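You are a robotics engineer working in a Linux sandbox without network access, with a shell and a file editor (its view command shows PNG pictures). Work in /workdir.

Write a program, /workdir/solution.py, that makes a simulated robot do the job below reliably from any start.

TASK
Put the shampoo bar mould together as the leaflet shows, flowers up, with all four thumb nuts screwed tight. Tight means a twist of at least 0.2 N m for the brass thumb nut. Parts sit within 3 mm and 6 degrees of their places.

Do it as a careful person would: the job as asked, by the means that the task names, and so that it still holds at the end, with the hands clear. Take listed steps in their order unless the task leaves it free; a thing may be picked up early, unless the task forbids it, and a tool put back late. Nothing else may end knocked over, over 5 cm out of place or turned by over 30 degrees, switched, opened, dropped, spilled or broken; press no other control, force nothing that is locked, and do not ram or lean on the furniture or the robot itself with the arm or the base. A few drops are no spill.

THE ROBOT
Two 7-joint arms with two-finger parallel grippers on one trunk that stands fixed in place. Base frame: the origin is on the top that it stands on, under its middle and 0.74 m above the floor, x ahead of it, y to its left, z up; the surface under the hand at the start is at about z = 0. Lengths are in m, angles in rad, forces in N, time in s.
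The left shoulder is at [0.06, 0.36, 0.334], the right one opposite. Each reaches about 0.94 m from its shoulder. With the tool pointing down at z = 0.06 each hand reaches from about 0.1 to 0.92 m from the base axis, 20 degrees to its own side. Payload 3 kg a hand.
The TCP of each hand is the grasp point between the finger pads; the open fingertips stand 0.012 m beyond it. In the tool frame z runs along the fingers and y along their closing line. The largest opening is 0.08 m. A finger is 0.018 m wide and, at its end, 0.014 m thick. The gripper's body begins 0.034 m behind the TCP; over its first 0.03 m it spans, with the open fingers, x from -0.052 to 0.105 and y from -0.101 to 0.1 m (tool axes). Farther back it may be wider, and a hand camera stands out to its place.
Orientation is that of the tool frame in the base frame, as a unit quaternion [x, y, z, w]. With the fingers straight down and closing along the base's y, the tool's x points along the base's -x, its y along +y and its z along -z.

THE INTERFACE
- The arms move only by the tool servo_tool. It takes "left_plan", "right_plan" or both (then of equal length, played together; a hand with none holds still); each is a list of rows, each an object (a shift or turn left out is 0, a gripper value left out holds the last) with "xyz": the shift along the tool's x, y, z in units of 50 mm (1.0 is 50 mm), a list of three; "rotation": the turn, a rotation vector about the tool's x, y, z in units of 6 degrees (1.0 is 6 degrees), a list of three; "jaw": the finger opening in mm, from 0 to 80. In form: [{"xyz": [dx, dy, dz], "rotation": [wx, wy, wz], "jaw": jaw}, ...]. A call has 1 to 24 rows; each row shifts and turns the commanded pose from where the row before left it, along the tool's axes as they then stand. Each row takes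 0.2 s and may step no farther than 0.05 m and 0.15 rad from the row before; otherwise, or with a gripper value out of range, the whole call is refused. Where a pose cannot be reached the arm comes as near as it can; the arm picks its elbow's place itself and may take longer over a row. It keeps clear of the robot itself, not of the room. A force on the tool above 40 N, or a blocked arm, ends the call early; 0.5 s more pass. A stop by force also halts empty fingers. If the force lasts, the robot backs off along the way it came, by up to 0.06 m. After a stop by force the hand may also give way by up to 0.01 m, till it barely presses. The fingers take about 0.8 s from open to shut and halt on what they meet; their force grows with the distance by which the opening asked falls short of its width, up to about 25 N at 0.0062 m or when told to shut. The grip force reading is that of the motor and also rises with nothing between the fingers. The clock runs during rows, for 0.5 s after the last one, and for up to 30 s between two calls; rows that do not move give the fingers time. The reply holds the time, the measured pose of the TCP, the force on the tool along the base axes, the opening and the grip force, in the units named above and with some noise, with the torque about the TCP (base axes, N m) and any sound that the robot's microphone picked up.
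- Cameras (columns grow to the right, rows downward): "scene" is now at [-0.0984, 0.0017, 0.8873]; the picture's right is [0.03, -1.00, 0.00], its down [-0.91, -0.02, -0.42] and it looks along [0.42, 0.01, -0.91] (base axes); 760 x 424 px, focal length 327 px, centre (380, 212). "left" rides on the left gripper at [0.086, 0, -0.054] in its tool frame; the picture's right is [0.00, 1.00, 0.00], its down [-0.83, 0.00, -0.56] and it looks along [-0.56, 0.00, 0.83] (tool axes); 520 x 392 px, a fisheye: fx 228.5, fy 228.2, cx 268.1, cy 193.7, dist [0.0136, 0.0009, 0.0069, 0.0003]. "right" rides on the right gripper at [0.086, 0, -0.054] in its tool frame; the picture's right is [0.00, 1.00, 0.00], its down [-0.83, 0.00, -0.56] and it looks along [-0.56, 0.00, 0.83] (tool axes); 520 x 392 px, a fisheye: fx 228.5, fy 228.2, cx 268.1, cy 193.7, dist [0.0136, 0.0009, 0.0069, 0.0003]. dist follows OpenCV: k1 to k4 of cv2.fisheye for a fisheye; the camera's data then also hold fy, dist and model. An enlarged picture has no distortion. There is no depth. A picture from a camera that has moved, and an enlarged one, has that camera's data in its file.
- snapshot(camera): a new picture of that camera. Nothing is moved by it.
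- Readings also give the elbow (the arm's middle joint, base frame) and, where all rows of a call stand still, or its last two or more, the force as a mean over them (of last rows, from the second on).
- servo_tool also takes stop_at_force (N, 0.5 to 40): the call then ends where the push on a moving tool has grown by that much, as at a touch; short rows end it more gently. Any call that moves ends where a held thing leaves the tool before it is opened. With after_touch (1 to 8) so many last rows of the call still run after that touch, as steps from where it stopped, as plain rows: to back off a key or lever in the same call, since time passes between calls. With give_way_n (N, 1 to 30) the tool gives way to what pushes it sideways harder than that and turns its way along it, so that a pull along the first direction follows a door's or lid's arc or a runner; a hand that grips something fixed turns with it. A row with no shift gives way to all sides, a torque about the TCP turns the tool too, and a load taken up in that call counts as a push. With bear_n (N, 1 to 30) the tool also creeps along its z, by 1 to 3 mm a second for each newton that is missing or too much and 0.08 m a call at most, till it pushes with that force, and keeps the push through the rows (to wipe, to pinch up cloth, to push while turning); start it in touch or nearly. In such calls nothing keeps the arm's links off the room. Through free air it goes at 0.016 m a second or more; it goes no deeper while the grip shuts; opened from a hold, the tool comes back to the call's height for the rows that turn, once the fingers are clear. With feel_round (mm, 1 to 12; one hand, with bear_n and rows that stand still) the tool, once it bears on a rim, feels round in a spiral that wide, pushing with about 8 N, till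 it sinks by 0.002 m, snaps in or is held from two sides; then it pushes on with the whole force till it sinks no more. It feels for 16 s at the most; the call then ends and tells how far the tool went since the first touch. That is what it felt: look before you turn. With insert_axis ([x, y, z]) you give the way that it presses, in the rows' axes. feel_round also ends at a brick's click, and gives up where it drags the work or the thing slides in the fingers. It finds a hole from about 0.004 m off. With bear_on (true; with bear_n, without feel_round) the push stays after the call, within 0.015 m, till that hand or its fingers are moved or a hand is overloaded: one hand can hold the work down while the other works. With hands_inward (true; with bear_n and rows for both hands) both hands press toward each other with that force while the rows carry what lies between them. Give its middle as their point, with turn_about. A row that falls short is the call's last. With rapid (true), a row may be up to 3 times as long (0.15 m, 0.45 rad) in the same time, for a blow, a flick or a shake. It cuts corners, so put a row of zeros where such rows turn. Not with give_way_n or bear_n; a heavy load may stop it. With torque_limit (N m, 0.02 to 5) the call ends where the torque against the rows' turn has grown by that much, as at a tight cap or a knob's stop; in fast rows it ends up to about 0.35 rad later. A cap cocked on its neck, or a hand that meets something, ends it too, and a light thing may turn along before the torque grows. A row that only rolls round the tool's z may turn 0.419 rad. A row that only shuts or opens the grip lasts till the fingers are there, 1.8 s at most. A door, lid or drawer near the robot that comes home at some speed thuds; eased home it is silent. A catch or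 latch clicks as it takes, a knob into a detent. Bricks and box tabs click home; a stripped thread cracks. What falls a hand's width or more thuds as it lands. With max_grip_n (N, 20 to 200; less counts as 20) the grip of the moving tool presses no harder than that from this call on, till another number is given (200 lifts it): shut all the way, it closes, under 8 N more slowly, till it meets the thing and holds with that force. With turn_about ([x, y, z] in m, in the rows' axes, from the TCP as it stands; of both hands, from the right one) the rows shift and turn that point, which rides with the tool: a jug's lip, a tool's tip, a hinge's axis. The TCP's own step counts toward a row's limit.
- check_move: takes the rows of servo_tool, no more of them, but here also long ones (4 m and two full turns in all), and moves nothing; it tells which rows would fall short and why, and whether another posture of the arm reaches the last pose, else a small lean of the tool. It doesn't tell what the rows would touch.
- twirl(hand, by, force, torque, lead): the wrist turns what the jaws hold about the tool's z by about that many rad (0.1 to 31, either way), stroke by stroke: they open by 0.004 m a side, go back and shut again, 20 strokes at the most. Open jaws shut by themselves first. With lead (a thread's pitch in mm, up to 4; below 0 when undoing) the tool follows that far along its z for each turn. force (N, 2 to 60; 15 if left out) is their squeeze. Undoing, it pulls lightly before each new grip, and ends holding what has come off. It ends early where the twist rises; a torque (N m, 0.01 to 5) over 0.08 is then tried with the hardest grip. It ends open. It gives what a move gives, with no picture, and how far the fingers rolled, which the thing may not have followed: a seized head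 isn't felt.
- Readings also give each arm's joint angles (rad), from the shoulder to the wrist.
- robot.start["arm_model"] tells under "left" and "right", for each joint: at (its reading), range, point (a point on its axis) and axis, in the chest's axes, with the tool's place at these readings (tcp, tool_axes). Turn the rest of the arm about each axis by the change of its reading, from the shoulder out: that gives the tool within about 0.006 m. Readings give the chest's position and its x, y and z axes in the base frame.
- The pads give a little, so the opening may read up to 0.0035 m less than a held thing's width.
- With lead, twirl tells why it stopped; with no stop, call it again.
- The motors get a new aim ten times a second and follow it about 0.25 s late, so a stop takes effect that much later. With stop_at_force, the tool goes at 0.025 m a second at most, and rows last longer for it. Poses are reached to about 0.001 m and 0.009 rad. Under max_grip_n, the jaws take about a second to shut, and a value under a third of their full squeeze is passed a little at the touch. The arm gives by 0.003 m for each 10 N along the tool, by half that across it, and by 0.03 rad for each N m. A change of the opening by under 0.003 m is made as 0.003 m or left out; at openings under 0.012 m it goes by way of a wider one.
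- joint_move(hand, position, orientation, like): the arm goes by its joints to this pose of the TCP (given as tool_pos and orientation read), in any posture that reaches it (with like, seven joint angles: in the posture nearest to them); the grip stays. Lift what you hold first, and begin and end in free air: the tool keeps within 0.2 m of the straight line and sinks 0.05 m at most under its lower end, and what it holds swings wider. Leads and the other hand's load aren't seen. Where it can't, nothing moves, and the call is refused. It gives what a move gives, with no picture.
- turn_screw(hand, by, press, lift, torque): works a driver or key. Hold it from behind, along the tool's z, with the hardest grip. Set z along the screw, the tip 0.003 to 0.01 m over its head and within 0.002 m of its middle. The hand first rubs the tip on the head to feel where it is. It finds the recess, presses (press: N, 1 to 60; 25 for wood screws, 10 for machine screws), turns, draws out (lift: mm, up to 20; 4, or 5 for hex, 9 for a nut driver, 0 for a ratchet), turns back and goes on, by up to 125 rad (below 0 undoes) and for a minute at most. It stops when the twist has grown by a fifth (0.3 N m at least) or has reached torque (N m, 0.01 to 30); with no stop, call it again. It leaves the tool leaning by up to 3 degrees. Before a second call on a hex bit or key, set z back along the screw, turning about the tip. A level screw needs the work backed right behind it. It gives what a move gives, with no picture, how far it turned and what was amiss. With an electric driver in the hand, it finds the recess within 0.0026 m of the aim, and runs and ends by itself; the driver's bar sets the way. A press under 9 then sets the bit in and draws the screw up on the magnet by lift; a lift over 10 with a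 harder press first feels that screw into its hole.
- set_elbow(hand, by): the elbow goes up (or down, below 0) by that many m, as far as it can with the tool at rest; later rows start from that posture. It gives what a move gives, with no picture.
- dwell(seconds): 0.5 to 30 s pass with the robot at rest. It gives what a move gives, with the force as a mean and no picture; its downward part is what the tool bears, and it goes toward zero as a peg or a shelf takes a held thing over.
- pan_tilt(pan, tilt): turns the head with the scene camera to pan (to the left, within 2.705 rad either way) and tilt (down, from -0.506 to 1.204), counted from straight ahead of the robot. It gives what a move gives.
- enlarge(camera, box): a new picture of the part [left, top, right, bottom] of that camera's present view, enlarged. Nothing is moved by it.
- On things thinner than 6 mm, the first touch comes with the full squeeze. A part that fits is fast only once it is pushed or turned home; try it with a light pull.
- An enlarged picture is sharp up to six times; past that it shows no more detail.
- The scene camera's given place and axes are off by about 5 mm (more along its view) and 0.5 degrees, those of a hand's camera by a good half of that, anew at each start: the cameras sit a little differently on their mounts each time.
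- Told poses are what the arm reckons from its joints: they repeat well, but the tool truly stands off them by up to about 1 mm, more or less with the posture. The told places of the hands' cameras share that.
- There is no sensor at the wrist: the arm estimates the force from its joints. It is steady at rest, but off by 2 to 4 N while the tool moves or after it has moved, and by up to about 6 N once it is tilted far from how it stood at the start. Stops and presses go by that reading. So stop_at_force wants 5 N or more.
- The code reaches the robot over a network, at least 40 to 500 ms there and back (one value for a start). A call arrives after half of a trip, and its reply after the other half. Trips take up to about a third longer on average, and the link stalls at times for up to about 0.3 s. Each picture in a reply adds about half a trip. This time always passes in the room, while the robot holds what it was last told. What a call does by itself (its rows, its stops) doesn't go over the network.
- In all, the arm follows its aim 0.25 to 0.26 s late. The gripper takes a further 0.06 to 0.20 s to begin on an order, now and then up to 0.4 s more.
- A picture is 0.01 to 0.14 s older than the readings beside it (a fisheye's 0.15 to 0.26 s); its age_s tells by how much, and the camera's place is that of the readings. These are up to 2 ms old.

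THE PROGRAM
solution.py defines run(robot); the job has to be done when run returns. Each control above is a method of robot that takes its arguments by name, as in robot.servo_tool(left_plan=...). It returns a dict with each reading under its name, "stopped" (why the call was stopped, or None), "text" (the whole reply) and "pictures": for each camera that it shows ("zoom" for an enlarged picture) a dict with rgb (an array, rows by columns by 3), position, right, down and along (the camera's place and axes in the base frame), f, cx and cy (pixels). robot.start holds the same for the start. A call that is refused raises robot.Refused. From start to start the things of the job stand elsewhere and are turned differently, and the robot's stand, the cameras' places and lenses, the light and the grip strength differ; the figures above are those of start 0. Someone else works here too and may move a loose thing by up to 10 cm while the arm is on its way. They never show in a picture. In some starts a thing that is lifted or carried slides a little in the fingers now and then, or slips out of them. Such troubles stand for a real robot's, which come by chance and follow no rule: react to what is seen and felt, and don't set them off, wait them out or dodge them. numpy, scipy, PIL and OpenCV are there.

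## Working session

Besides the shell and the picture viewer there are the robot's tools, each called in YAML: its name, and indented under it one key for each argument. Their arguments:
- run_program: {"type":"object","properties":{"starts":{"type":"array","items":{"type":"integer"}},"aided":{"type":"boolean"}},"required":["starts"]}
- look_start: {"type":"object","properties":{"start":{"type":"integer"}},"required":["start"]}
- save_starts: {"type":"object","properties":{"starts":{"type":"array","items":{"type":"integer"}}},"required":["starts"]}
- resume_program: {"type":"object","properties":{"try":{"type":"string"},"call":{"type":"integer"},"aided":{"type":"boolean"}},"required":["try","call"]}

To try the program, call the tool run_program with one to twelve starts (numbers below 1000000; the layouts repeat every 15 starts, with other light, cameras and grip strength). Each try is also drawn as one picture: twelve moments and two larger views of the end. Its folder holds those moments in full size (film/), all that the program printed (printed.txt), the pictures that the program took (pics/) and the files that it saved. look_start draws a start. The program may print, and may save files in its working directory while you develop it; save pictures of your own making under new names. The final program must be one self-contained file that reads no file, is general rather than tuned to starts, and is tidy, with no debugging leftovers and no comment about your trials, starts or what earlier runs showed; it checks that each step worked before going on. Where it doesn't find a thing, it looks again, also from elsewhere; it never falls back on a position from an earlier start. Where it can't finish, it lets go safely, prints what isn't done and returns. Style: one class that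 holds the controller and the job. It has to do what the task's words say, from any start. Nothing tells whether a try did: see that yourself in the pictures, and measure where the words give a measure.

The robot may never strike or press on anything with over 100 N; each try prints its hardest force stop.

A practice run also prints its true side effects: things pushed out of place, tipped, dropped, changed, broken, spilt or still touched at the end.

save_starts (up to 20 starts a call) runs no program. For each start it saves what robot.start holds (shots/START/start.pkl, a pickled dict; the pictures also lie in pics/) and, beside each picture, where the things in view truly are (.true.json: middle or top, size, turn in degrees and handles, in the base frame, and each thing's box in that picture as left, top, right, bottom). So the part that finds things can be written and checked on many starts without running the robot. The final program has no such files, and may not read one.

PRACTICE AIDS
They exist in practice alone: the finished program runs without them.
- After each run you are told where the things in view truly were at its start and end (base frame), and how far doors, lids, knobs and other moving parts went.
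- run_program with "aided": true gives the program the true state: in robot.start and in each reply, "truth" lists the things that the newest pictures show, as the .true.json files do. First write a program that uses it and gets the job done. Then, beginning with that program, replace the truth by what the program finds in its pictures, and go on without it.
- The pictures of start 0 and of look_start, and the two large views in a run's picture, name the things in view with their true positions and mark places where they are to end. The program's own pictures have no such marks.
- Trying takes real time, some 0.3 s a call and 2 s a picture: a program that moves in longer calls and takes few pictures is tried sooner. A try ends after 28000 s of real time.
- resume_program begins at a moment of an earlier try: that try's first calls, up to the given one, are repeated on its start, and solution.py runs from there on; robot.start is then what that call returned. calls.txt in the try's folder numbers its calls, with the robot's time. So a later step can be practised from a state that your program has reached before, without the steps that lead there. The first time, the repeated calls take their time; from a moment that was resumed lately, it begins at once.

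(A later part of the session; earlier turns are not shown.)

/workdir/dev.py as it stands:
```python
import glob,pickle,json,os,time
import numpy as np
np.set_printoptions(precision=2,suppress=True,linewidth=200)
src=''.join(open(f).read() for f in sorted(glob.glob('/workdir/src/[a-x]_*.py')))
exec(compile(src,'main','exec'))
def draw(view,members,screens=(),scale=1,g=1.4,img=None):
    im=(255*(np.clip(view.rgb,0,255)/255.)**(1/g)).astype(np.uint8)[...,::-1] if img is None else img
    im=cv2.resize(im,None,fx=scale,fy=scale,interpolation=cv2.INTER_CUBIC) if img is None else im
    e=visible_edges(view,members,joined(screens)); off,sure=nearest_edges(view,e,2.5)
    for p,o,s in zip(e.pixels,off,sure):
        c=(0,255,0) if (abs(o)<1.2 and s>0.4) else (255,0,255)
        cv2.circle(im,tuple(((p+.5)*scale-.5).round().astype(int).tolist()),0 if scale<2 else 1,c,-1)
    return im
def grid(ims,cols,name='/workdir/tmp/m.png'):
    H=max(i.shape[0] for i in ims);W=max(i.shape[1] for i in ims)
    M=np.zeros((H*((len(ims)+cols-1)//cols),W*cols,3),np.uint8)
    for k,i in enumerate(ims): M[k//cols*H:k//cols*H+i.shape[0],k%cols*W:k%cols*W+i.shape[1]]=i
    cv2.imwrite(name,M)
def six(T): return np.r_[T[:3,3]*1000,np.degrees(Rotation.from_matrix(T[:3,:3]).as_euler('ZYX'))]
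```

```bash
cd /workdir; ls runs/026_start172 | head -50; cat runs/026_start172/printed.txt | head -40; cat show.py tmp/sv.py tmp/crop.py
```

```text
calls.txt
film
film.png
fits.pkl
log.txt
pics
printed.txt
solution.py
state027.pkl
state047.pkl
state214.pkl
state221.pkl
v001.pkl
v002.pkl
v003.pkl
v004.pkl
v005.pkl
v006.pkl
v007.pkl
v008.pkl
v009.pkl
v010.pkl
v011.pkl
v012.pkl
v013.pkl
v014.pkl
v015.pkl
v016.pkl
v017.pkl
v018.pkl
v019.pkl
v020.pkl
v021.pkl
v022.pkl
v023.pkl
v024.pkl
v025.pkl
v026.pkl
v027.pkl
v028.pkl
v029.pkl
v030.pkl
v031.pkl
v032.pkl
v033.pkl
v034.pkl
v035.pkl
v036.pkl
v037.pkl
v038.pkl
mishap at call 52 fill flower plate : the flower plate isn't where it was
mishap at call 70 fill flower plate : the arm was held up on its way
mishap at call 102 fill flower plate : no flower plate is found that can be taken
mishap at call 133 fill flower plate : no flower plate is found that can be taken
mishap at call 164 fill flower plate : no flower plate is found that can be taken
mishap at call 203 fill flower plate : the hand was held up on its way
recovery failed at call 204 the hand was held up on its way
mishap at call 214 fill flower plate : the hand was held up on its way
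Stopped, as the hand was held up on its way. Not done: fit a flower plate; fit a short wall; fit a short wall; fit a long wall; fit a long wall; fit a long divider; fit a short divider; fit a short divider; fit a clamp bar; fit a clamp bar; fit a thumb nut; run down a thumb nut; fit a thumb nut; tighten a thumb nut; tighten a thumb nut; fit a thumb nut; run down a thumb nut; fit a thumb nut; tighten a thumb nut; tighten a thumb nut
mishap at call 215 clear_away  : the hand was held up on its way
fitted 1 calls 221 views 102 time 441.5
# show.py run fitnumbers... : draws fits
from dev import *
import sys
def load(run,n):
    p=pickle.load(open(f'{run}/v{n:03d}.pkl','rb')); p['rgb']=cv2.imdecode(p['jpg'],1); return p
def getfit(run,k):
    f=pickle.load(open(run+'/fits.pkl','rb'))[k]
    views=[]
    for n,pose,sc in f['views']:
        v=make_view(load(run,n)); v.tool=v.pose.copy(); v.pose=pose; v.screens=sc; views.append(v)
    return f,views,[(SHAPES[k],a) for k,a in f['members']]
if __name__=='__main__':
    run=glob.glob('/workdir/runs/'+sys.argv[1]+'*')[0]; ims=[]
    for a in sys.argv[2:]:
        im=None
        for k in a.split('+'):
            f,views,mem=getfit(run,int(k))
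            im=draw(views[0],[(s,f['result']@at) for s,at in mem],f['screens'],scale=float(os.environ.get('S',1.5)),img=im)
        ims.append(im)
    grid(ims,int(os.environ.get('C',2)))
# sv.py rundir view numbers : raw views
from show import *
run=glob.glob('/workdir/runs/'+sys.argv[1]+'*')[0]
ims=[]
for n in sys.argv[2:]:
    p=load(run,int(n)); im=(255*(p['rgb']/255.)**(1/1.4)).astype(np.uint8)[...,::-1].copy()
    s=float(os.environ.get('S',1)); im=cv2.resize(im,None,fx=s,fy=s,interpolation=cv2.INTER_AREA if s<1 else cv2.INTER_CUBIC)
    cv2.putText(im,n,(5,20),0,0.7,(0,255,255),2); ims.append(im)
grid(ims,int(os.environ.get('C',3)))
# crop.py run size fit#... : enlarged crops round fitted things
from show import *
run=glob.glob('/workdir/runs/'+sys.argv[1]+'*')[0]; size=float(sys.argv[2])*MM; out=[]
for k in sys.argv[3:]:
    f,views,mem=getfit(run,int(k)); c=apply(f['result'],mem[0][0].middle)
    for v in views:
        p=project(v,c)
        if not in_sight(v,p) or (p<0).any() or (p>v.size).any(): continue
        r=np.linalg.norm(project(v,c+size*v.pose[:3,0])-p); s=200/r
        A=np.array([[s,0,200-s*p[0]],[0,s,200-s*p[1]]])
        im=cv2.warpAffine((255*(v.rgb/255)**(1/1.4)).astype(np.uint8)[...,::-1].copy(),A,(400,400),flags=cv2.INTER_CUBIC)
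        if not os.environ.get("ONE"): out.append(im.copy())
        e=visible_edges(v,[(m,f['result']@at) for m,at in mem],joined(f['screens']))
        for q in e.pixels: cv2.circle(im,tuple(int(x) for x in A@[*q,1]),1,(0,255,0),-1)
        cv2.putText(im,k,(5,20),0,0.7,(0,255,255),2); out.append(im)
grid([cv2.resize(i,None,fx=0.65,fy=0.65,interpolation=cv2.INTER_AREA) for i in out],6)
```

```bash
cd /workdir; export PYTHONPATH=$PYTHONPATH:.:tmp OMP_NUM_THREADS=1; grep -v "fit#" runs/026_start172/log.txt | grep -v "^      [a-z]* [a-z]* \[" | cut -c1-260 | tail -45; grep -n "fit#" runs/026_start172/log.txt | grep "flower" | cut -c1-200 | sed -n 14,70p
```

```text
  160 323.3s servo l [ 420.2  370.3  365.2 -100.1   -0.1    0.1] w 80.0 F [ 1.5 -1.  -1.6] T [0.08, 0.37, 0.07]  
SURVEY missing ['flower plate']
MISHAP no flower plate is found that can be taken [([0.283, 0.075, 0.033], 19.0, 0), ([0.373, 0.067, 0.052], 17.0, 90)]
  165 336.0s joint l [533.6 386.7 598.4  -2.5   4.5  -8.8] w 80.0 F [ 0.2  2.  -1.8] T [-0.21, 0.29, 0.12]  
  171 355.9s joint r [269.9   0.4 249.8 180.    0.1  -0.1] w 79.5 F [-0.3  0.2 -1.9] T [0.15, 0.04, 0.11]  
  172 356.8s servo r [270.1   0.5 249.7 180.    0.1  -0.1] w 79.5 F [-0.1  0.1 -2.1] T [0.12, 0.05, 0.12]  
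  175 362.7s joint r [ 533.8 -386.8  597.7    2.3    4.6    8.9] w 79.5 F [-0.4  0.2 -0.2] T [0.06, 0.17, 0.04]  
  176 366.4s joint l [ 270.1   -0.3  250.4 -179.9    0.1    0.2] w 80.0 F [ 2.  -0.1  0.1] T [-0.03, 0.47, -0.05]  
  177 367.3s servo l [ 270.    -0.3  250.1 -179.8   -0.     0.2] w 80.0 F [ 1.9 -0.2 -0.5] T [0.0, 0.48, -0.09]  
  180 373.1s joint l [533.5 387.5 597.9  -2.4   4.4  -8.9] w 80.0 F [ 0.4  0.7 -1. ] T [-0.09, 0.11, 0.04]  
  181 375.5s joint r [329.6  -0.2 299.6 104.1   0.3  -0.2] w 79.5 F [-0.4  0.2  1.4] T [0.07, -0.03, 0.11]  
  182 377.9s joint r [ 420.  -370.6  365.   100.1   -0.1   -0.1] w 79.5 F [-0.5  0.7 -0.2] T [0.06, 0.06, 0.21]  
  183 378.8s servo r [ 420.2 -369.8  365.   100.1    0.     0. ] w 79.5 F [-0.3  0.7 -0.2] T [0.05, 0.07, 0.22]  
  188 387.1s joint r [329.9   0.5 300.1 103.6   0.1   0.2] w 79.5 F [ 0.  -1.5 -1. ] T [0.31, -0.1, 0.11]  
  189 389.6s joint r [ 533.7 -387.   598.2    2.4    4.6    8.9] w 79.5 F [-0.5 -0.9  0.4] T [-0.05, 0.2, -0.01]  
  190 392.9s joint l [ 419.6  370.5  364.3 -100.    -0.2   -0.1] w 80.0 F [ 2.4  0.3 -1. ] T [-0.02, 0.34, -0.1]  
  191 393.8s servo l [419.8 370.3 364.4 -99.9  -0.2  -0.1] w 80.0 F [ 2.1  0.3 -1. ] T [-0.02, 0.29, -0.08]  
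SURVEY missing []
TAKE flower plate [287.6  85.7  37.1  18.1   0.5   1.2] left grip [ 0.   0.  19.5  0.   0.   0. ] roll 0 cost 8.2 open 62/62 drop 3.5 goal [265.5 125.6  27.8  18.4   0.   -0. ]
  196 408.9s joint l [288.2  85.5 210.3  17.9   0.1   1.3] w 80.0 F [ 1.8  0.8 -1.8] T [-0.12, 0.32, 0.03]  
  197 410.4s servo l [287.8  85.6 116.2  17.9   0.3   1.3] w 69.9 F [ 1.1  0.6 -0.8] T [-0.19, 0.27, 0.03]  
LIE fallen flower plate [ 283.1   73.4   37.1 -161.4    0.4    0.9] truth-est [-0.   1.5 -8.9] yaw 0.4 tilt 0
TAKE fallen flower plate [ 283.1   73.4   37.1 -161.4    0.4    0.9] left grip [-14.    0.   14.5 180.    0.    0. ] to hand over
  199 412.9s servo l [288.   86.  209.8  18.    0.6   1.1] w 69.9 F [ 0.7  1.3 -2. ] T [-0.19, 0.4, -0.01]  
  200 413.9s joint l [295.9  78.3 209.8  18.5  -0.5  -1.1] w 69.9 F [ 0.   1.3 -0.5] T [-0.35, 0.21, 0.02]  
  201 415.4s servo l [296.3  78.1 111.3  18.5  -0.5  -0.9] w 69.9 F [1.9 1.2 1.2] T [-0.13, 0.34, -0.1]  
  203 417.4s servo l [286.9  71.3  86.7  18.8  -1.5  -2.8] w 61.9 F [ 5.  2. 22.] T [-0.81, 0.0, 0.15]  
MISHAP the hand was held up on its way [([0.283, 0.075, 0.033], 19.0, 0), ([0.373, 0.067, 0.052], 17.0, 90)]
  204 418.7s servo l [286.8  70.2 199.9  18.5  -0.9  -1. ] w 61.9 F [ 0.5  0.2 -2.7] T [-0.26, 0.16, 0.08]  
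RECOVERY FAILED the hand was held up on its way
  205 421.9s joint l [533.5 387.2 597.9  -2.5   4.3  -8.6] w 61.9 F [ 1.  -0.1 -0.2] T [-0.12, 0.2, 0.04]  
SURVEY missing []
      fallen flower plate [ 271.7   69.    37.7 -161.6    0.9    0.8] truth-est [11.4  6.  -9.5] yaw 0.6 tilt 0
TAKE fallen flower plate [ 271.7   69.    37.7 -161.6    0.9    0.8] left grip [-14.    0.   14.5   0.    0.    0. ] to hand over
  211 432.8s joint l [ 284.2   73.5  209.8 -161.5    1.     0.9] w 61.9 F [ 1.   0.6 -0.6] T [-0.15, 0.41, 0.02]  
  212 434.2s servo l [ 285.    73.3  112.8 -161.9    0.9    0.8] w 69.9 F [0.4 0.9 1.6] T [-0.26, 0.28, -0.04]  
  214 436.5s servo l [ 311.1   79.4   87.7 -161.6    0.5    1. ] w 61.6 F [-1.4  1.6 20.3] T [-0.91, 0.1, 0.03]  
MISHAP the hand was held up on its way [([0.283, 0.075, 0.033], 19.0, 0), ([0.37, 0.066, 0.052], 17.0, 90)]
DONE fill flower plate fitted 1 call 214 t 436 real 1065 s
  215 438.0s servo l [ 310.3   79.1  201.2 -161.5    0.7   -0.7] w 61.9 F [2.3 0.3 0.1] T [-0.14, 0.41, -0.05]  
MISHAP the hand was held up on its way []
  216 441.5s joint l [533.5 386.9 597.8  -2.4   4.5  -8.9] w 61.9 F [ 1.4  1.4 -1.3] T [-0.37, 0.39, -0.01]  
SURVEY missing []
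      fallen flower plate [ 296.    77.8   39.6 -161.7    0.6   -0.7] truth-est [-13.   -2.7 -11.4] yaw 0.7 tilt 0
DONE clear_away  fitted 1 call 221 t 442 real 35 s
96:    fit#55 v18 measure_held flower plate [282.7  74.1  44.7  18.1  -0.2   0.1] d [ 0.5 -0.3  3.5 -0.1 -0.2  0. ] sup 0.86 sure 0.81 n 203 truth-est [ 0.3 -0.  -0.5] yaw -0.1 tilt 0
97:    fit#56 v18 measure_held flower plate [282.8  74.1  44.7  18.1  -0.2   0.1] d [ 0.5 -0.3  3.5 -0.1 -0.2  0. ] sup 0.86 sure 0.81 n 203 truth-est [ 0.3 -0.1 -0.5] yaw -0.1 tilt 0
98:    fit#57 v18 measure_held flower plate [282.8  74.1  44.7  18.1  -0.2   0.1] d [ 0.5 -0.3  3.5 -0.1 -0.2  0. ] sup 0.85 sure 0.80 n 203 truth-est [ 0.3 -0.1 -0.5] yaw -0.1 tilt 0
102:    fit#59 v19 measure_held flower plate [282.8  74.1  28.8  18.2   0.1  -0. ] d [ 0.5 -0.3  3.3  0.1  0.1 -0. ] sup 0.83 sure 0.73 n 203 truth-est [ 0.2  0.9 -0.6] yaw -0.2 tilt 0
103:    fit#60 v19 measure_held flower plate [282.8  74.1  28.7  18.2   0.1  -0. ] d [ 0.5 -0.3  3.4  0.   0.1 -0. ] sup 0.83 sure 0.73 n 203 truth-est [ 0.2  0.9 -0.5] yaw -0.2 tilt 0
104:    fit#61 v19 measure_held flower plate [282.8  74.1  28.7  18.2   0.1  -0. ] d [ 0.5 -0.3  3.4  0.   0.1 -0. ] sup 0.83 sure 0.73 n 203 truth-est [ 0.2  0.9 -0.5] yaw -0.2 tilt 0
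108:    fit#63 v20 measure_seated flower plate [282.7  74.3  28.5  18.1   0.3  -0.1] d [-0.2  0.  -0.5 -0.2  0.2 -0.2] sup 0.94 sure 0.94 n 169 truth-est [ 0.3  0.7 -0.3] yaw -0.1 tilt 0
116:    fit#64 v21 measure_loose flower plate [ 422.3 -160.7    8.3   -0.    -0.1   -0.2] d [ -6.1 -12.5  -0.    0.   -0.   -0.1] sup 0.45 sure 0.31 n 167 truth-est [-1.2 70.7 -0.1] yaw 0.0 tilt 0
117:    fit#65 v21 measure_loose flower plate [ 402.8 -160.7    8.3   -0.1   -0.1   -0.2] d [-9.5 -0.   0.   0.   0.  -0. ] sup 0.32 sure 0.18 n 185 truth-est [18.2 70.7 -0.1] yaw 0.1 tilt 0
118:    fit#66 v21 measure_loose flower plate [ 403.  -160.7    8.3   -0.1   -0.1   -0.2] d [-14.3   0.    0.    0.    0.   -0. ] sup 0.32 sure 0.18 n 185 truth-est [18.  70.7 -0.1] yaw 0.1 tilt 0
119:    fit#67 v21 measure_loose flower plate [ 422.2 -160.8    8.3   -0.    -0.1   -0.2] d [-5. -0. -0.  0. -0.  0.] sup 0.46 sure 0.31 n 167 truth-est [-1.2 70.7 -0.1] yaw 0.0 tilt 0
120:    fit#68 v21 measure_loose flower plate [ 422.6 -160.8    8.3   -0.    -0.1   -0.2] d [-9.7 -0.   0.   0.   0.1  0. ] sup 0.45 sure 0.30 n 167 truth-est [-1.6 70.7 -0.1] yaw 0.0 tilt 0
125:    fit#70 v22,23,24,25 find_part flower plate [420.5 -86.7   8.2  -0.4  -0.3  -0.1] d [ 0.5 -0.7  0.  -0.1 -0.3 -0.4] sup 0.95 sure 0.94 n 133 truth-est [-0.5  0.7 -0. ] yaw 0.4 tilt 0
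171:    fit#98 v26 measure_loose flower plate [420.2 -86.2   8.9  -0.6   0.1   0. ] d [-0.3  0.5  0.6  0.1  0.4 -0.2] sup 0.98 sure 0.98 n 171 truth-est [-0.2  0.2 -0.7] yaw 0.6 tilt 0
172:    fit#99 v26  flower plate [420.1 -86.2   9.1  -0.6   0.2   0.1] d [-0.1 -0.   0.2  0.1  0.1 -0. ] sup 0.98 sure 0.98 n 170 truth-est [-0.1  0.2 -0.9] yaw 0.6 tilt 0
173:    fit#100 v26  fallen flower plate [420.1 -86.2   9.1 179.4  -0.2  -0.1] d [ 0.1  0.   0.2 -0.1 -0.1 -0. ] sup 0.98 sure 0.98 n 170 truth-est [-0.1  0.2 -0.9] yaw 0.6 tilt 0
176:    fit#102 v27 measure_loose flower plate [420.1 -86.2   8.8  -0.6   0.1   0.1] d [-0.   0.  -0.1  0.1  0.  -0. ] sup 0.97 sure 0.92 n 177 truth-est [-0.1  0.2 -0.6] yaw 0.6 tilt 0
177:    fit#103 v27 measure_loose flower plate [420.1 -86.2   8.8  -0.6   0.1   0.1] d [-0.   0.  -0.1  0.1  0.  -0. ] sup 0.97 sure 0.92 n 177 truth-est [-0.1  0.2 -0.6] yaw 0.6 tilt 0
178:    fit#104 v27  flower plate [420.1 -86.2   8.7  -0.6   0.1   0.2] d [ 0.   0.  -0.   0.1  0.  -0. ] sup 0.97 sure 0.92 n 177 truth-est [-0.1  0.2 -0.5] yaw 0.6 tilt 0
179:    fit#105 v27  fallen flower plate [420.1 -86.2   8.7 179.4  -0.1  -0.2] d [-0.  -0.  -0.  -0.1 -0.  -0. ] sup 0.97 sure 0.92 n 177 truth-est [-0.1  0.2 -0.5] yaw 0.6 tilt 0
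191:    fit#107 v28,29,30,31 find_part flower plate [562.7  21.2  -0.1  86.9  -0.   -0.1] d [ 0.6 11.3 -0.1 -0.1 -0.  -0.1] sup 0.28 sure 0.16 n 279 truth-est [-189.7   45.8   47.3] yaw -69.9 tilt 90
192:    fit#108 v28,29,30,31 find_part flower plate [590.9 -28.6  -0.  121.4   0.1  -0. ] d [ 1.8  4.9 -0.  -0.   0.1  4.4] sup 0.22 sure 0.21 n 253 truth-est [-217.9   95.6   47.2] yaw 75.6 tilt 90
193:    fit#109 v28,29,30,31 find_part flower plate [552.4  46.5   6.  113.1  -3.4   5.6] d [-2.7 -1.9  0.1  0.2 -0.7 -3.9] sup 0.28 sure 0.25 n 255 truth-est [-180.    20.6   41.3] yaw 83.9 tilt 90
194:    fit#110 v28,29,30,31 find_part flower plate [605.6  37.5   0.1  57.7  -0.1  -0. ] d [-4.6 -9.1  0.1 -0.  -0.1 -2.3] sup 0.26 sure 0.24 n 280 truth-est [-232.6   29.5   47.1] yaw -40.7 tilt 90
195:    fit#111 v28,29,30,31 find_part flower plate [548.7 -25.4   6.3  59.2   4.3   5.7] d [ 2.3 -2.3  0.   0.8  1.1  2.2] sup 0.21 sure 0.19 n 255 truth-est [-176.3   92.3   40.9] yaw -42.2 tilt 90
196:    fit#112 v28,29,30,31 find_part flower plate [608.7  -7.6  -0.  154.1  -0.1   0. ] d [ 5.9 -0.  -0.   0.  -0.1 -1.9] sup 0.28 sure 0.24 n 209 truth-est [-235.7   74.6   47.2] yaw 42.9 tilt 90
197:    fit#113 v28,29,30,31 find_part flower plate [543.1  24.8   7.7 149.6  -4.8   2. ] d [-6.1 -5.3  0.3  0.1  0.1 -9.4] sup 0.21 sure 0.19 n 294 truth-est [-170.5   42.3   39.5] yaw 47.4 tilt 90
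198:    fit#114 v28,29,30,31 find_part flower plate [607.5  27.3  -0.1  23.2   0.3  -0. ] d [-9.8  3.6 -0.1 -0.   0.3 -0.8] sup 0.30 sure 0.28 n 261 truth-est [-234.6   39.7   47.3] yaw -6.2 tilt 90
199:    fit#115 v28,29,30,31 find_part flower plate [522.9  -2.5   7.7  18.2   5.4   1.9] d [-4.6  5.9 -0.3 -0.4  0.3 -5.8] sup 0.20 sure 0.17 n 232 truth-est [-150.4   69.5   39.5] yaw -1.2 tilt 90
200:    fit#116 v28,29,30,31 find_part flower plate [517.7  -6.9   8.2  21.2  -0.1  -0. ] d [-7.1  2.2 -0.  -0.  -0.1 -2.8] sup 0.17 sure 0.15 n 190 truth-est [-144.7   73.9   39. ] yaw -4.2 tilt 90
228:    fit#144 v28,29,30,31 find_part flower plate [517.7  49.   33.3 113.9 -27.3  28.2] d [ -0.   10.6  -0.1  -4.  -11.6  -4.5] sup 0.50 sure 0.42 n 222 truth-est [-147.6   18.9   15. ] yaw 83.1 til
229:    fit#145 v28,29,30,31 find_part flower plate [521.7  55.7  31.3 116.5 -19.5  26.3] d [ 6.5  8.7 -0.3 -3.8 -4.7 -1.6] sup 0.32 sure 0.29 n 236 truth-est [-151.2   11.7   16.6] yaw 80.5 tilt 90
230:    fit#146 v28,29,30,31 find_part flower plate [513.2  48.3  35.3 112.5 -25.8  34.7] d [-0.8 10.4  0.   0.4 -9.2 -4.2] sup 0.59 sure 0.50 n 225 truth-est [-143.4   19.2   13.1] yaw 84.5 tilt 90
231:    fit#147 v28,29,30,31 find_part flower plate [516.4  41.6  31.  112.1 -25.3  34.8] d [ 1.6 -0.5  0.   0.1  0.5 -0.4] sup 0.57 sure 0.45 n 223 truth-est [-146.6   25.9   17.4] yaw 84.9 tilt 90
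232:    fit#148 v28,29,30,31 find_part flower plate [514.8  47.2  33.2 111.6 -24.9  35. ] d [ 2.8 -1.   0.   0.3  0.9 -0.8] sup 0.58 sure 0.47 n 222 truth-est [-145.    20.4   15.3] yaw 85.4 tilt 90
233:    fit#149 v28,29,30,31 find_part flower plate [511.5  55.8  37.5 113.5 -26.8  34.2] d [ 3.  -1.3  0.  -0.4 -1.   0.8] sup 0.55 sure 0.44 n 222 truth-est [-141.6   11.8   10.9] yaw 83.5 tilt 90
234:    fit#150 v28,29,30,31 find_part flower plate [509.8  59.6  39.7 111.7 -25.   35.1] d [ 2.7 -1.2  0.   0.4  0.8 -0.7] sup 0.55 sure 0.45 n 225 truth-est [-140.     7.9    8.7] yaw 85.3 tilt 90
235:    fit#151 v28,29,30,31 find_part flower plate [412.9  95.2  24.9  15.9  12.8   0.1] d [-2.2  0.2 -0.1  0.1  0.2 -2.1] sup 0.36 sure 0.27 n 252 truth-est [-40.9 -28.4  22.4] yaw 1.1 tilt 90
236:    fit#152 v28,29,30,31 find_part flower plate [412.4  97.2  45.8  17.8  -5.9   0.1] d [-3.6  2.3 -0.1  0.2  0.3 -0.2] sup 0.51 sure 0.37 n 184 truth-est [-38.9 -30.    1.4] yaw -0.8 tilt 90
237:    fit#153 v28,29,30,31 find_part flower plate [412.5  97.2  45.   17.7  -5.6   0.4] d [10.1 -0.1  0.2  0.2  0.3 -0. ] sup 0.52 sure 0.38 n 177 truth-est [-39.1 -30.    2.2] yaw -0.7 tilt 90
238:    fit#154 v28,29,30,31 find_part flower plate [412.3  97.2  45.4  17.7  -5.6   0.4] d [ 5.  -0.   0.1  0.3  0.3 -0. ] sup 0.51 sure 0.38 n 182 truth-est [-38.9 -30.    1.8] yaw -0.7 tilt 90
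239:    fit#155 v28,29,30,31 find_part flower plate [412.1  97.2  46.2  17.7  -5.8   0.4] d [-5.2  0.1 -0.1  0.2  0.1  0. ] sup 0.51 sure 0.38 n 184 truth-est [-38.6 -30.    1. ] yaw -0.7 tilt 90
240:    fit#156 v28,29,30,31 find_part flower plate [411.8  97.2  46.6  17.7  -5.8   0.4] d [-10.4   0.1  -0.3   0.2   0.2   0. ] sup 0.51 sure 0.38 n 184 truth-est [-38.4 -30.    0.7] yaw -0.7 tilt 9
241:    fit#157 v28,29,30,31 find_part flower plate [520.5  26.5  43.4 152.5 -36.6  22.2] d [-4.9 -6.8  0.6  8.7 -7.5 -0.6] sup 0.51 sure 0.40 n 194 truth-est [-150.7   40.1    5. ] yaw 44.5 tilt 90
242:    fit#158 v28,29,30,31 find_part flower plate [520.   16.2  41.1 156.8 -36.9   8.8] d [-3.7  5.8  0.3  7.2 -5.1  2.7] sup 0.32 sure 0.29 n 185 truth-est [-149.9   51.3    7.1] yaw 40.2 tilt 90
243:    fit#159 v28,29,30,31 find_part flower plate [506.7  23.4  45.4 139.5 -45.8  19.1] d [  1.8   0.2   0.7  12.6 -12.7  -6.9] sup 0.48 sure 0.39 n 194 truth-est [-137.2   44.5    3.5] yaw 57.5 til
244:    fit#160 v28,29,30,31 find_part flower plate [508.4  18.   42.8 144.  -47.   15.9] d [  4.8   1.8   0.8  10.3 -15.4  -4.6] sup 0.50 sure 0.39 n 176 truth-est [-138.9   49.9    6.1] yaw 53.0 til
245:    fit#161 v28,29,30,31 find_part flower plate [517.5 -25.3  31.1  94.   -5.1  40.8] d [-5.9 -1.3 -0.   0.2  6.6  1. ] sup 0.60 sure 0.35 n 188 truth-est [-147.6   92.4   17.3] yaw -77.0 tilt 90
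246:    fit#162 v28,29,30,31 find_part flower plate [511.  -32.9  30.7  92.7  -3.4  53.9] d [ 2.8  7.   0.5 13.1  1.5 -0.3] sup 0.65 sure 0.37 n 138 truth-est [-141.9   99.9   18.5] yaw -75.7 tilt 90
247:    fit#163 v28,29,30,31 find_part flower plate [510.6 -29.2  31.1  92.6  -3.2  54.1] d [ 1.5  7.1  0.5 13.3  1.7 -0.4] sup 0.65 sure 0.47 n 142 truth-est [-141.5   96.2   18.1] yaw -75.6 tilt 90
248:    fit#164 v28,29,30,31 find_part flower plate [510.1 -25.3  31.9  93.8  -4.9  53.8] d [-4.4  7.4  0.4 12.9  0.2  1. ] sup 0.63 sure 0.37 n 161 truth-est [-141.    92.2   17.3] yaw -76.8 tilt 90
249:    fit#165 v28,29,30,31 find_part flower plate [509.8 -16.3  32.4  92.6  -3.2  53.9] d [-0.5  7.   0.5 13.1  1.7 -0.4] sup 0.67 sure 0.59 n 158 truth-est [-140.7   83.3   16.8] yaw -75.6 tilt 90
250:    fit#166 v28,29,30,31 find_part flower plate [507.6  57.3  19.5  92.3  -3.7  53.9] d [-0.2  9.3  0.6 13.4 -1.2  0.1] sup 0.60 sure 0.34 n 76 truth-est [-138.5    9.7   29.7] yaw -75.3 tilt 90
251:    fit#167 v28,29,30,31 find_part flower plate [512.   58.1  22.6  92.3  -0.2  59. ] d [ 0.  -0.2  1.2 18.4  4.1  0. ] sup 0.61 sure 0.35 n 114 truth-est [-143.1    8.7   26.9] yaw -75.3 tilt 90
252:    fit#168 v28,29,30,31 find_part flower plate [514.8  58.8  33.3  94.   -3.8  40.3] d [ 0.3  2.  -0.1 -0.3  9.7  1. ] sup 0.52 sure 0.36 n 185 truth-est [-144.9    8.2   15. ] yaw -77.0 tilt 90
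253:    fit#169 v28,29,30,31 find_part flower plate [501.7  56.7  41.3  92.3  -3.2  51.1] d [-0.7 10.3  0.2 10.6 -1.2 -0.2] sup 0.58 sure 0.43 n 243 truth-est [-132.4   10.3    7.7] yaw -75.3 tilt 90
254:    fit#170 v28,29,30,31 find_part flower plate [503.7  47.4  41.   92.1  -3.7  55.3] d [ 0.6 -1.7  0.3  4.2 -0.5  0. ] sup 0.81 sure 0.46 n 101 truth-est [-134.7   19.6    8.2] yaw -75.1 tilt 90
```

View /workdir/runs/026_start172/film.png

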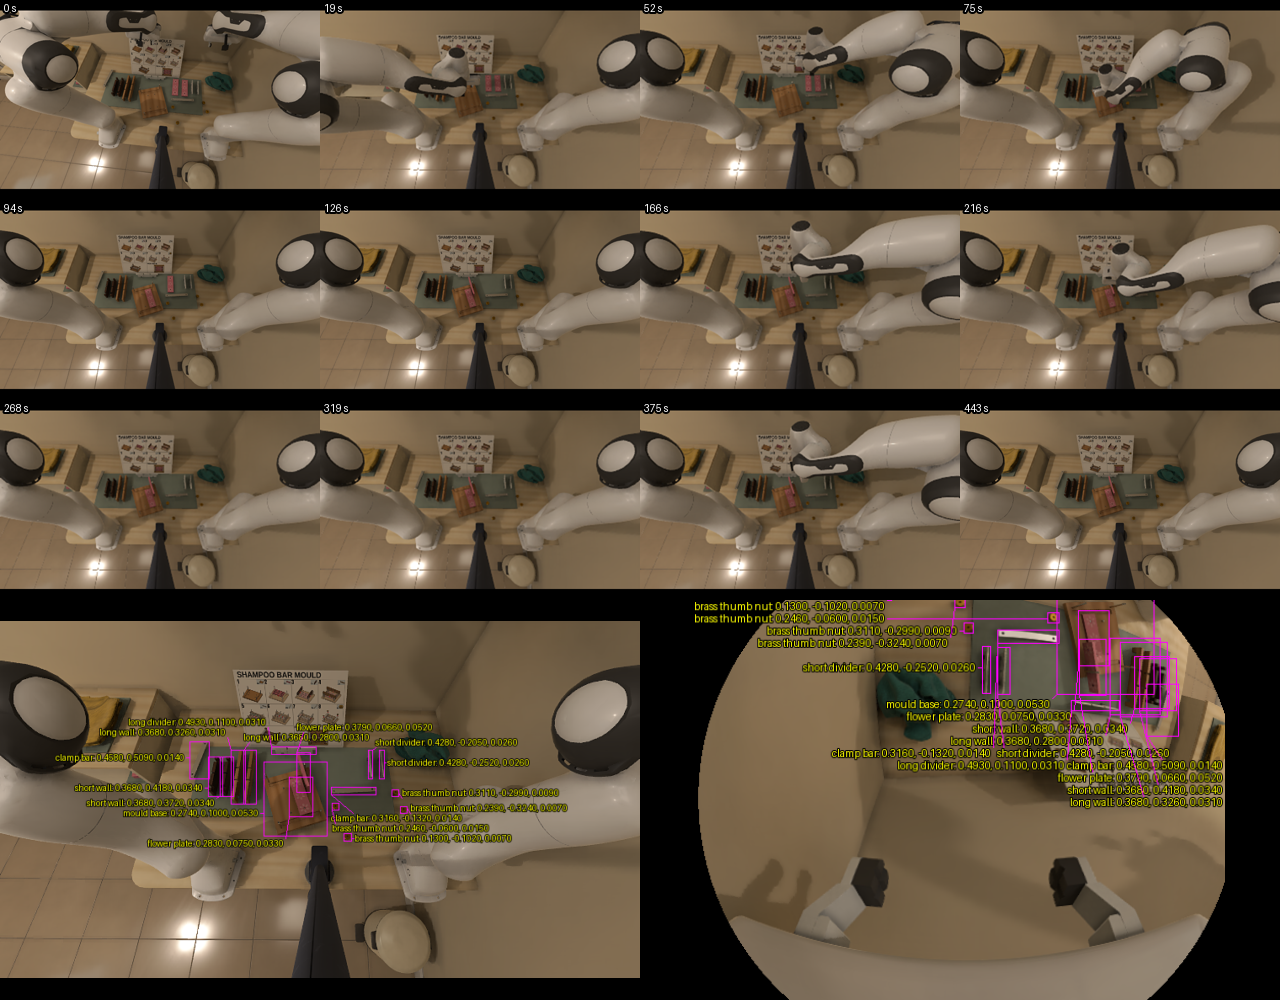

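```bash
cd /workdir; for r in runs/026_*; do echo "== $r"; grep -E "mishap|recovery|Stopped|fitted" $r/printed.txt | cut -c1-150; done; grep "##" runs/026_start165/log.txt | cut -c1-170 | head -40
```

```text
== runs/026_start165
mishap at call 232 fill clamp bar : the clamp bar can't be fitted as it is held
fitted 15 calls 622 views 161 time 1294.6
== runs/026_start166
mishap at call 517 fill thumb nut : no thumb nut is found that can be taken
mishap at call 549 fill thumb nut : no thumb nut is found that can be taken
mishap at call 580 fill thumb nut : no thumb nut is found that can be taken
mishap at call 611 fill thumb nut : no thumb nut is found that can be taken
mishap at call 642 fill thumb nut : no thumb nut is found that can be taken
mishap at call 673 fill thumb nut : no thumb nut is found that can be taken
mishap at call 704 fill thumb nut : no thumb nut is found that can be taken
mishap at call 735 fill thumb nut : no thumb nut is found that can be taken
Stopped, as no thumb nut is found that can be taken. Not done: fit a thumb nut; tighten a thumb nut; tighten a thumb nut
fitted 14 calls 736 views 255 time 1358.4
== runs/026_start167
fitted 15 calls 630 views 161 time 1087.5
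== runs/026_start168
mishap at call 80 fill short wall : the arm was held up on its way
mishap at call 395 fill thumb nut : the thumb nut isn't where it was
mishap at call 480 screw thumb nut : the base isn't where it was
fitted 15 calls 693 views 185 time 1237.0
== runs/026_start169
mishap at call 247 fill clamp bar : the clamp bar can't be fitted as it is held
mishap at call 257 fill clamp bar : the clamp bar can't be fitted as it is held
fitted 15 calls 671 views 177 time 1163.3
== runs/026_start170
fitted 15 calls 642 views 170 time 1125.3
== runs/026_start171
fitted 15 calls 638 views 172 time 1115.5
== runs/026_start172
mishap at call 52 fill flower plate : the flower plate isn't where it was
mishap at call 70 fill flower plate : the arm was held up on its way
mishap at call 102 fill flower plate : no flower plate is found that can be taken
mishap at call 133 fill flower plate : no flower plate is found that can be taken
mishap at call 164 fill flower plate : no flower plate is found that can be taken
mishap at call 203 fill flower plate : the hand was held up on its way
recovery failed at call 204 the hand was held up on its way
mishap at call 214 fill flower plate : the hand was held up on its way
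Stopped, as the hand was held up on its way. Not done: fit a flower plate; fit a short wall; fit a short wall; fit a long wall; fit a long wall; fit a
mishap at call 215 clear_away  : the hand was held up on its way
fitted 1 calls 221 views 102 time 441.5
== runs/026_start173
mishap at call 524 fill thumb nut : no thumb nut is found that can be taken
mishap at call 531 fill thumb nut : no thumb nut is found that can be taken
mishap at call 536 fill thumb nut : no thumb nut is found that can be taken
mishap at call 541 fill thumb nut : no thumb nut is found that can be taken
mishap at call 546 fill thumb nut : no thumb nut is found that can be taken
mishap at call 551 fill thumb nut : no thumb nut is found that can be taken
mishap at call 556 fill thumb nut : no thumb nut is found that can be taken
mishap at call 561 fill thumb nut : no thumb nut is found that can be taken
Stopped, as no thumb nut is found that can be taken. Not done: fit a thumb nut; tighten a thumb nut; tighten a thumb nut
fitted 14 calls 561 views 179 time 818.5
== runs/026_start175
fitted 15 calls 671 views 177 time 1413.5
== runs/026_start177
mishap at call 468 fill thumb nut : the hand was held up on its way
mishap at call 480 fill thumb nut : the thumb nut isn't where it was
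recovery failed at call 481 the hand was held up on its way
mishap at call 513 fill thumb nut : no thumb nut is found that can be taken
mishap at call 544 fill thumb nut : no thumb nut is found that can be taken
mishap at call 585 fill thumb nut : the thumb nut isn't in the fingers
mishap at call 598 fill thumb nut : the thumb nut isn't where it was
mishap at call 630 fill thumb nut : no thumb nut is found that can be taken
Stopped, as no thumb nut is found that can be taken. Not done: fit a thumb nut; tighten a thumb nut; tighten a thumb nut
fitted 14 calls 631 views 200 time 1134.6
== runs/026_start178
mishap at call 228 fill short divider : the short divider can't be fitted as it is held
mishap at call 333 fill thumb nut : the thumb nut isn't where it was
fitted 15 calls 609 views 168 time 1076.1
## stalls 0.00 twisted 238 t 808 nut [0.227, 0.201, 0.094] -115.0 [0.087, 0.101] bar 0 [0.074, 0.087] base [167.0]
## stalls 0.00 twisted 476 t 822 nut [0.227, 0.201, 0.093] 9.0 [0.086, 0.1] bar 0 [0.074, 0.087] base [167.0]
## stalls 1.00 twisted 620 t 832 nut [0.227, 0.201, 0.093] -42.0 [0.086, 0.1] bar 0 [0.074, 0.087] base [167.0]
## stalls 2.00 twisted 747 t 842 nut [0.227, 0.201, 0.093] -44.0 [0.086, 0.1] bar 0 [0.074, 0.087] base [167.0]
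## stalls 3.00 twisted 877 t 852 nut [0.227, 0.201, 0.093] -46.0 [0.086, 0.1] bar 0 [0.074, 0.087] base [167.0]
## stalls 0.00 twisted 238 t 876 nut [0.192, 0.053, 0.094] -21.0 [0.087, 0.101] bar 0 [0.074, 0.087] base [167.0]
## stalls 1.00 twisted 363 t 886 nut [0.192, 0.053, 0.093] -142.0 [0.086, 0.1] bar 0 [0.074, 0.086] base [167.0]
## stalls 1.00 twisted 564 t 897 nut [0.192, 0.053, 0.093] 123.0 [0.086, 0.1] bar 0 [0.074, 0.086] base [167.0]
## stalls 0.00 twisted 803 t 910 nut [0.192, 0.053, 0.093] 123.0 [0.086, 0.1] bar 0 [0.074, 0.086] base [167.0]
## stalls 1.00 twisted 904 t 919 nut [0.192, 0.053, 0.093] 123.0 [0.086, 0.1] bar 0 [0.074, 0.086] base [167.0]
## stalls 2.00 twisted 1006 t 928 nut [0.192, 0.053, 0.093] 123.0 [0.086, 0.1] bar 0 [0.074, 0.086] base [166.0]
## stalls 3.00 twisted 1111 t 936 nut [0.192, 0.053, 0.093] 123.0 [0.086, 0.1] bar 0 [0.074, 0.086] base [166.0]
## stalls 0.00 twisted 238 t 1186 nut [0.423, 0.154, 0.094] 130.0 [0.087, 0.101] bar 0 [0.074, 0.087] base [166.0]
## stalls 1.00 twisted 369 t 1196 nut [0.423, 0.154, 0.093] 23.0 [0.086, 0.1] bar 1 [0.074, 0.088] base [166.0]
## stalls 2.00 twisted 488 t 1205 nut [0.423, 0.154, 0.093] 20.0 [0.086, 0.1] bar 1 [0.074, 0.088] base [166.0]
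## stalls 3.00 twisted 609 t 1214 nut [0.423, 0.154, 0.093] 18.0 [0.086, 0.1] bar 1 [0.074, 0.088] base [166.0]
## stalls 4.00 twisted 738 t 1224 nut [0.423, 0.154, 0.093] 15.0 [0.086, 0.1] bar 1 [0.074, 0.088] base [166.0]
## stalls 0.00 twisted 209 t 1248 nut [0.387, 0.006, 0.094] 108.0 [0.087, 0.101] bar 0 [0.074, 0.087] base [166.0]
## stalls 0.00 twisted 418 t 1261 nut [0.387, 0.006, 0.094] -109.0 [0.087, 0.101] bar 0 [0.074, 0.087] base [166.0]
## stalls 1.00 twisted 540 t 1270 nut [0.387, 0.006, 0.093] 127.0 [0.086, 0.1] bar 0 [0.074, 0.086] base [166.0]
## stalls 2.00 twisted 646 t 1280 nut [0.387, 0.006, 0.093] 83.0 [0.086, 0.1] bar 0 [0.074, 0.086] base [166.0]
## stalls 3.00 twisted 761 t 1289 nut [0.387, 0.006, 0.093] 83.0 [0.086, 0.1] bar 0 [0.074, 0.086] base [166.0]
```

```bash
cd /workdir; export PYTHONPATH=$PYTHONPATH:.:tmp OMP_NUM_THREADS=1; python tmp/sv.py 026_start172 28 29 32 33 34 35
```

```text
(no output)
```

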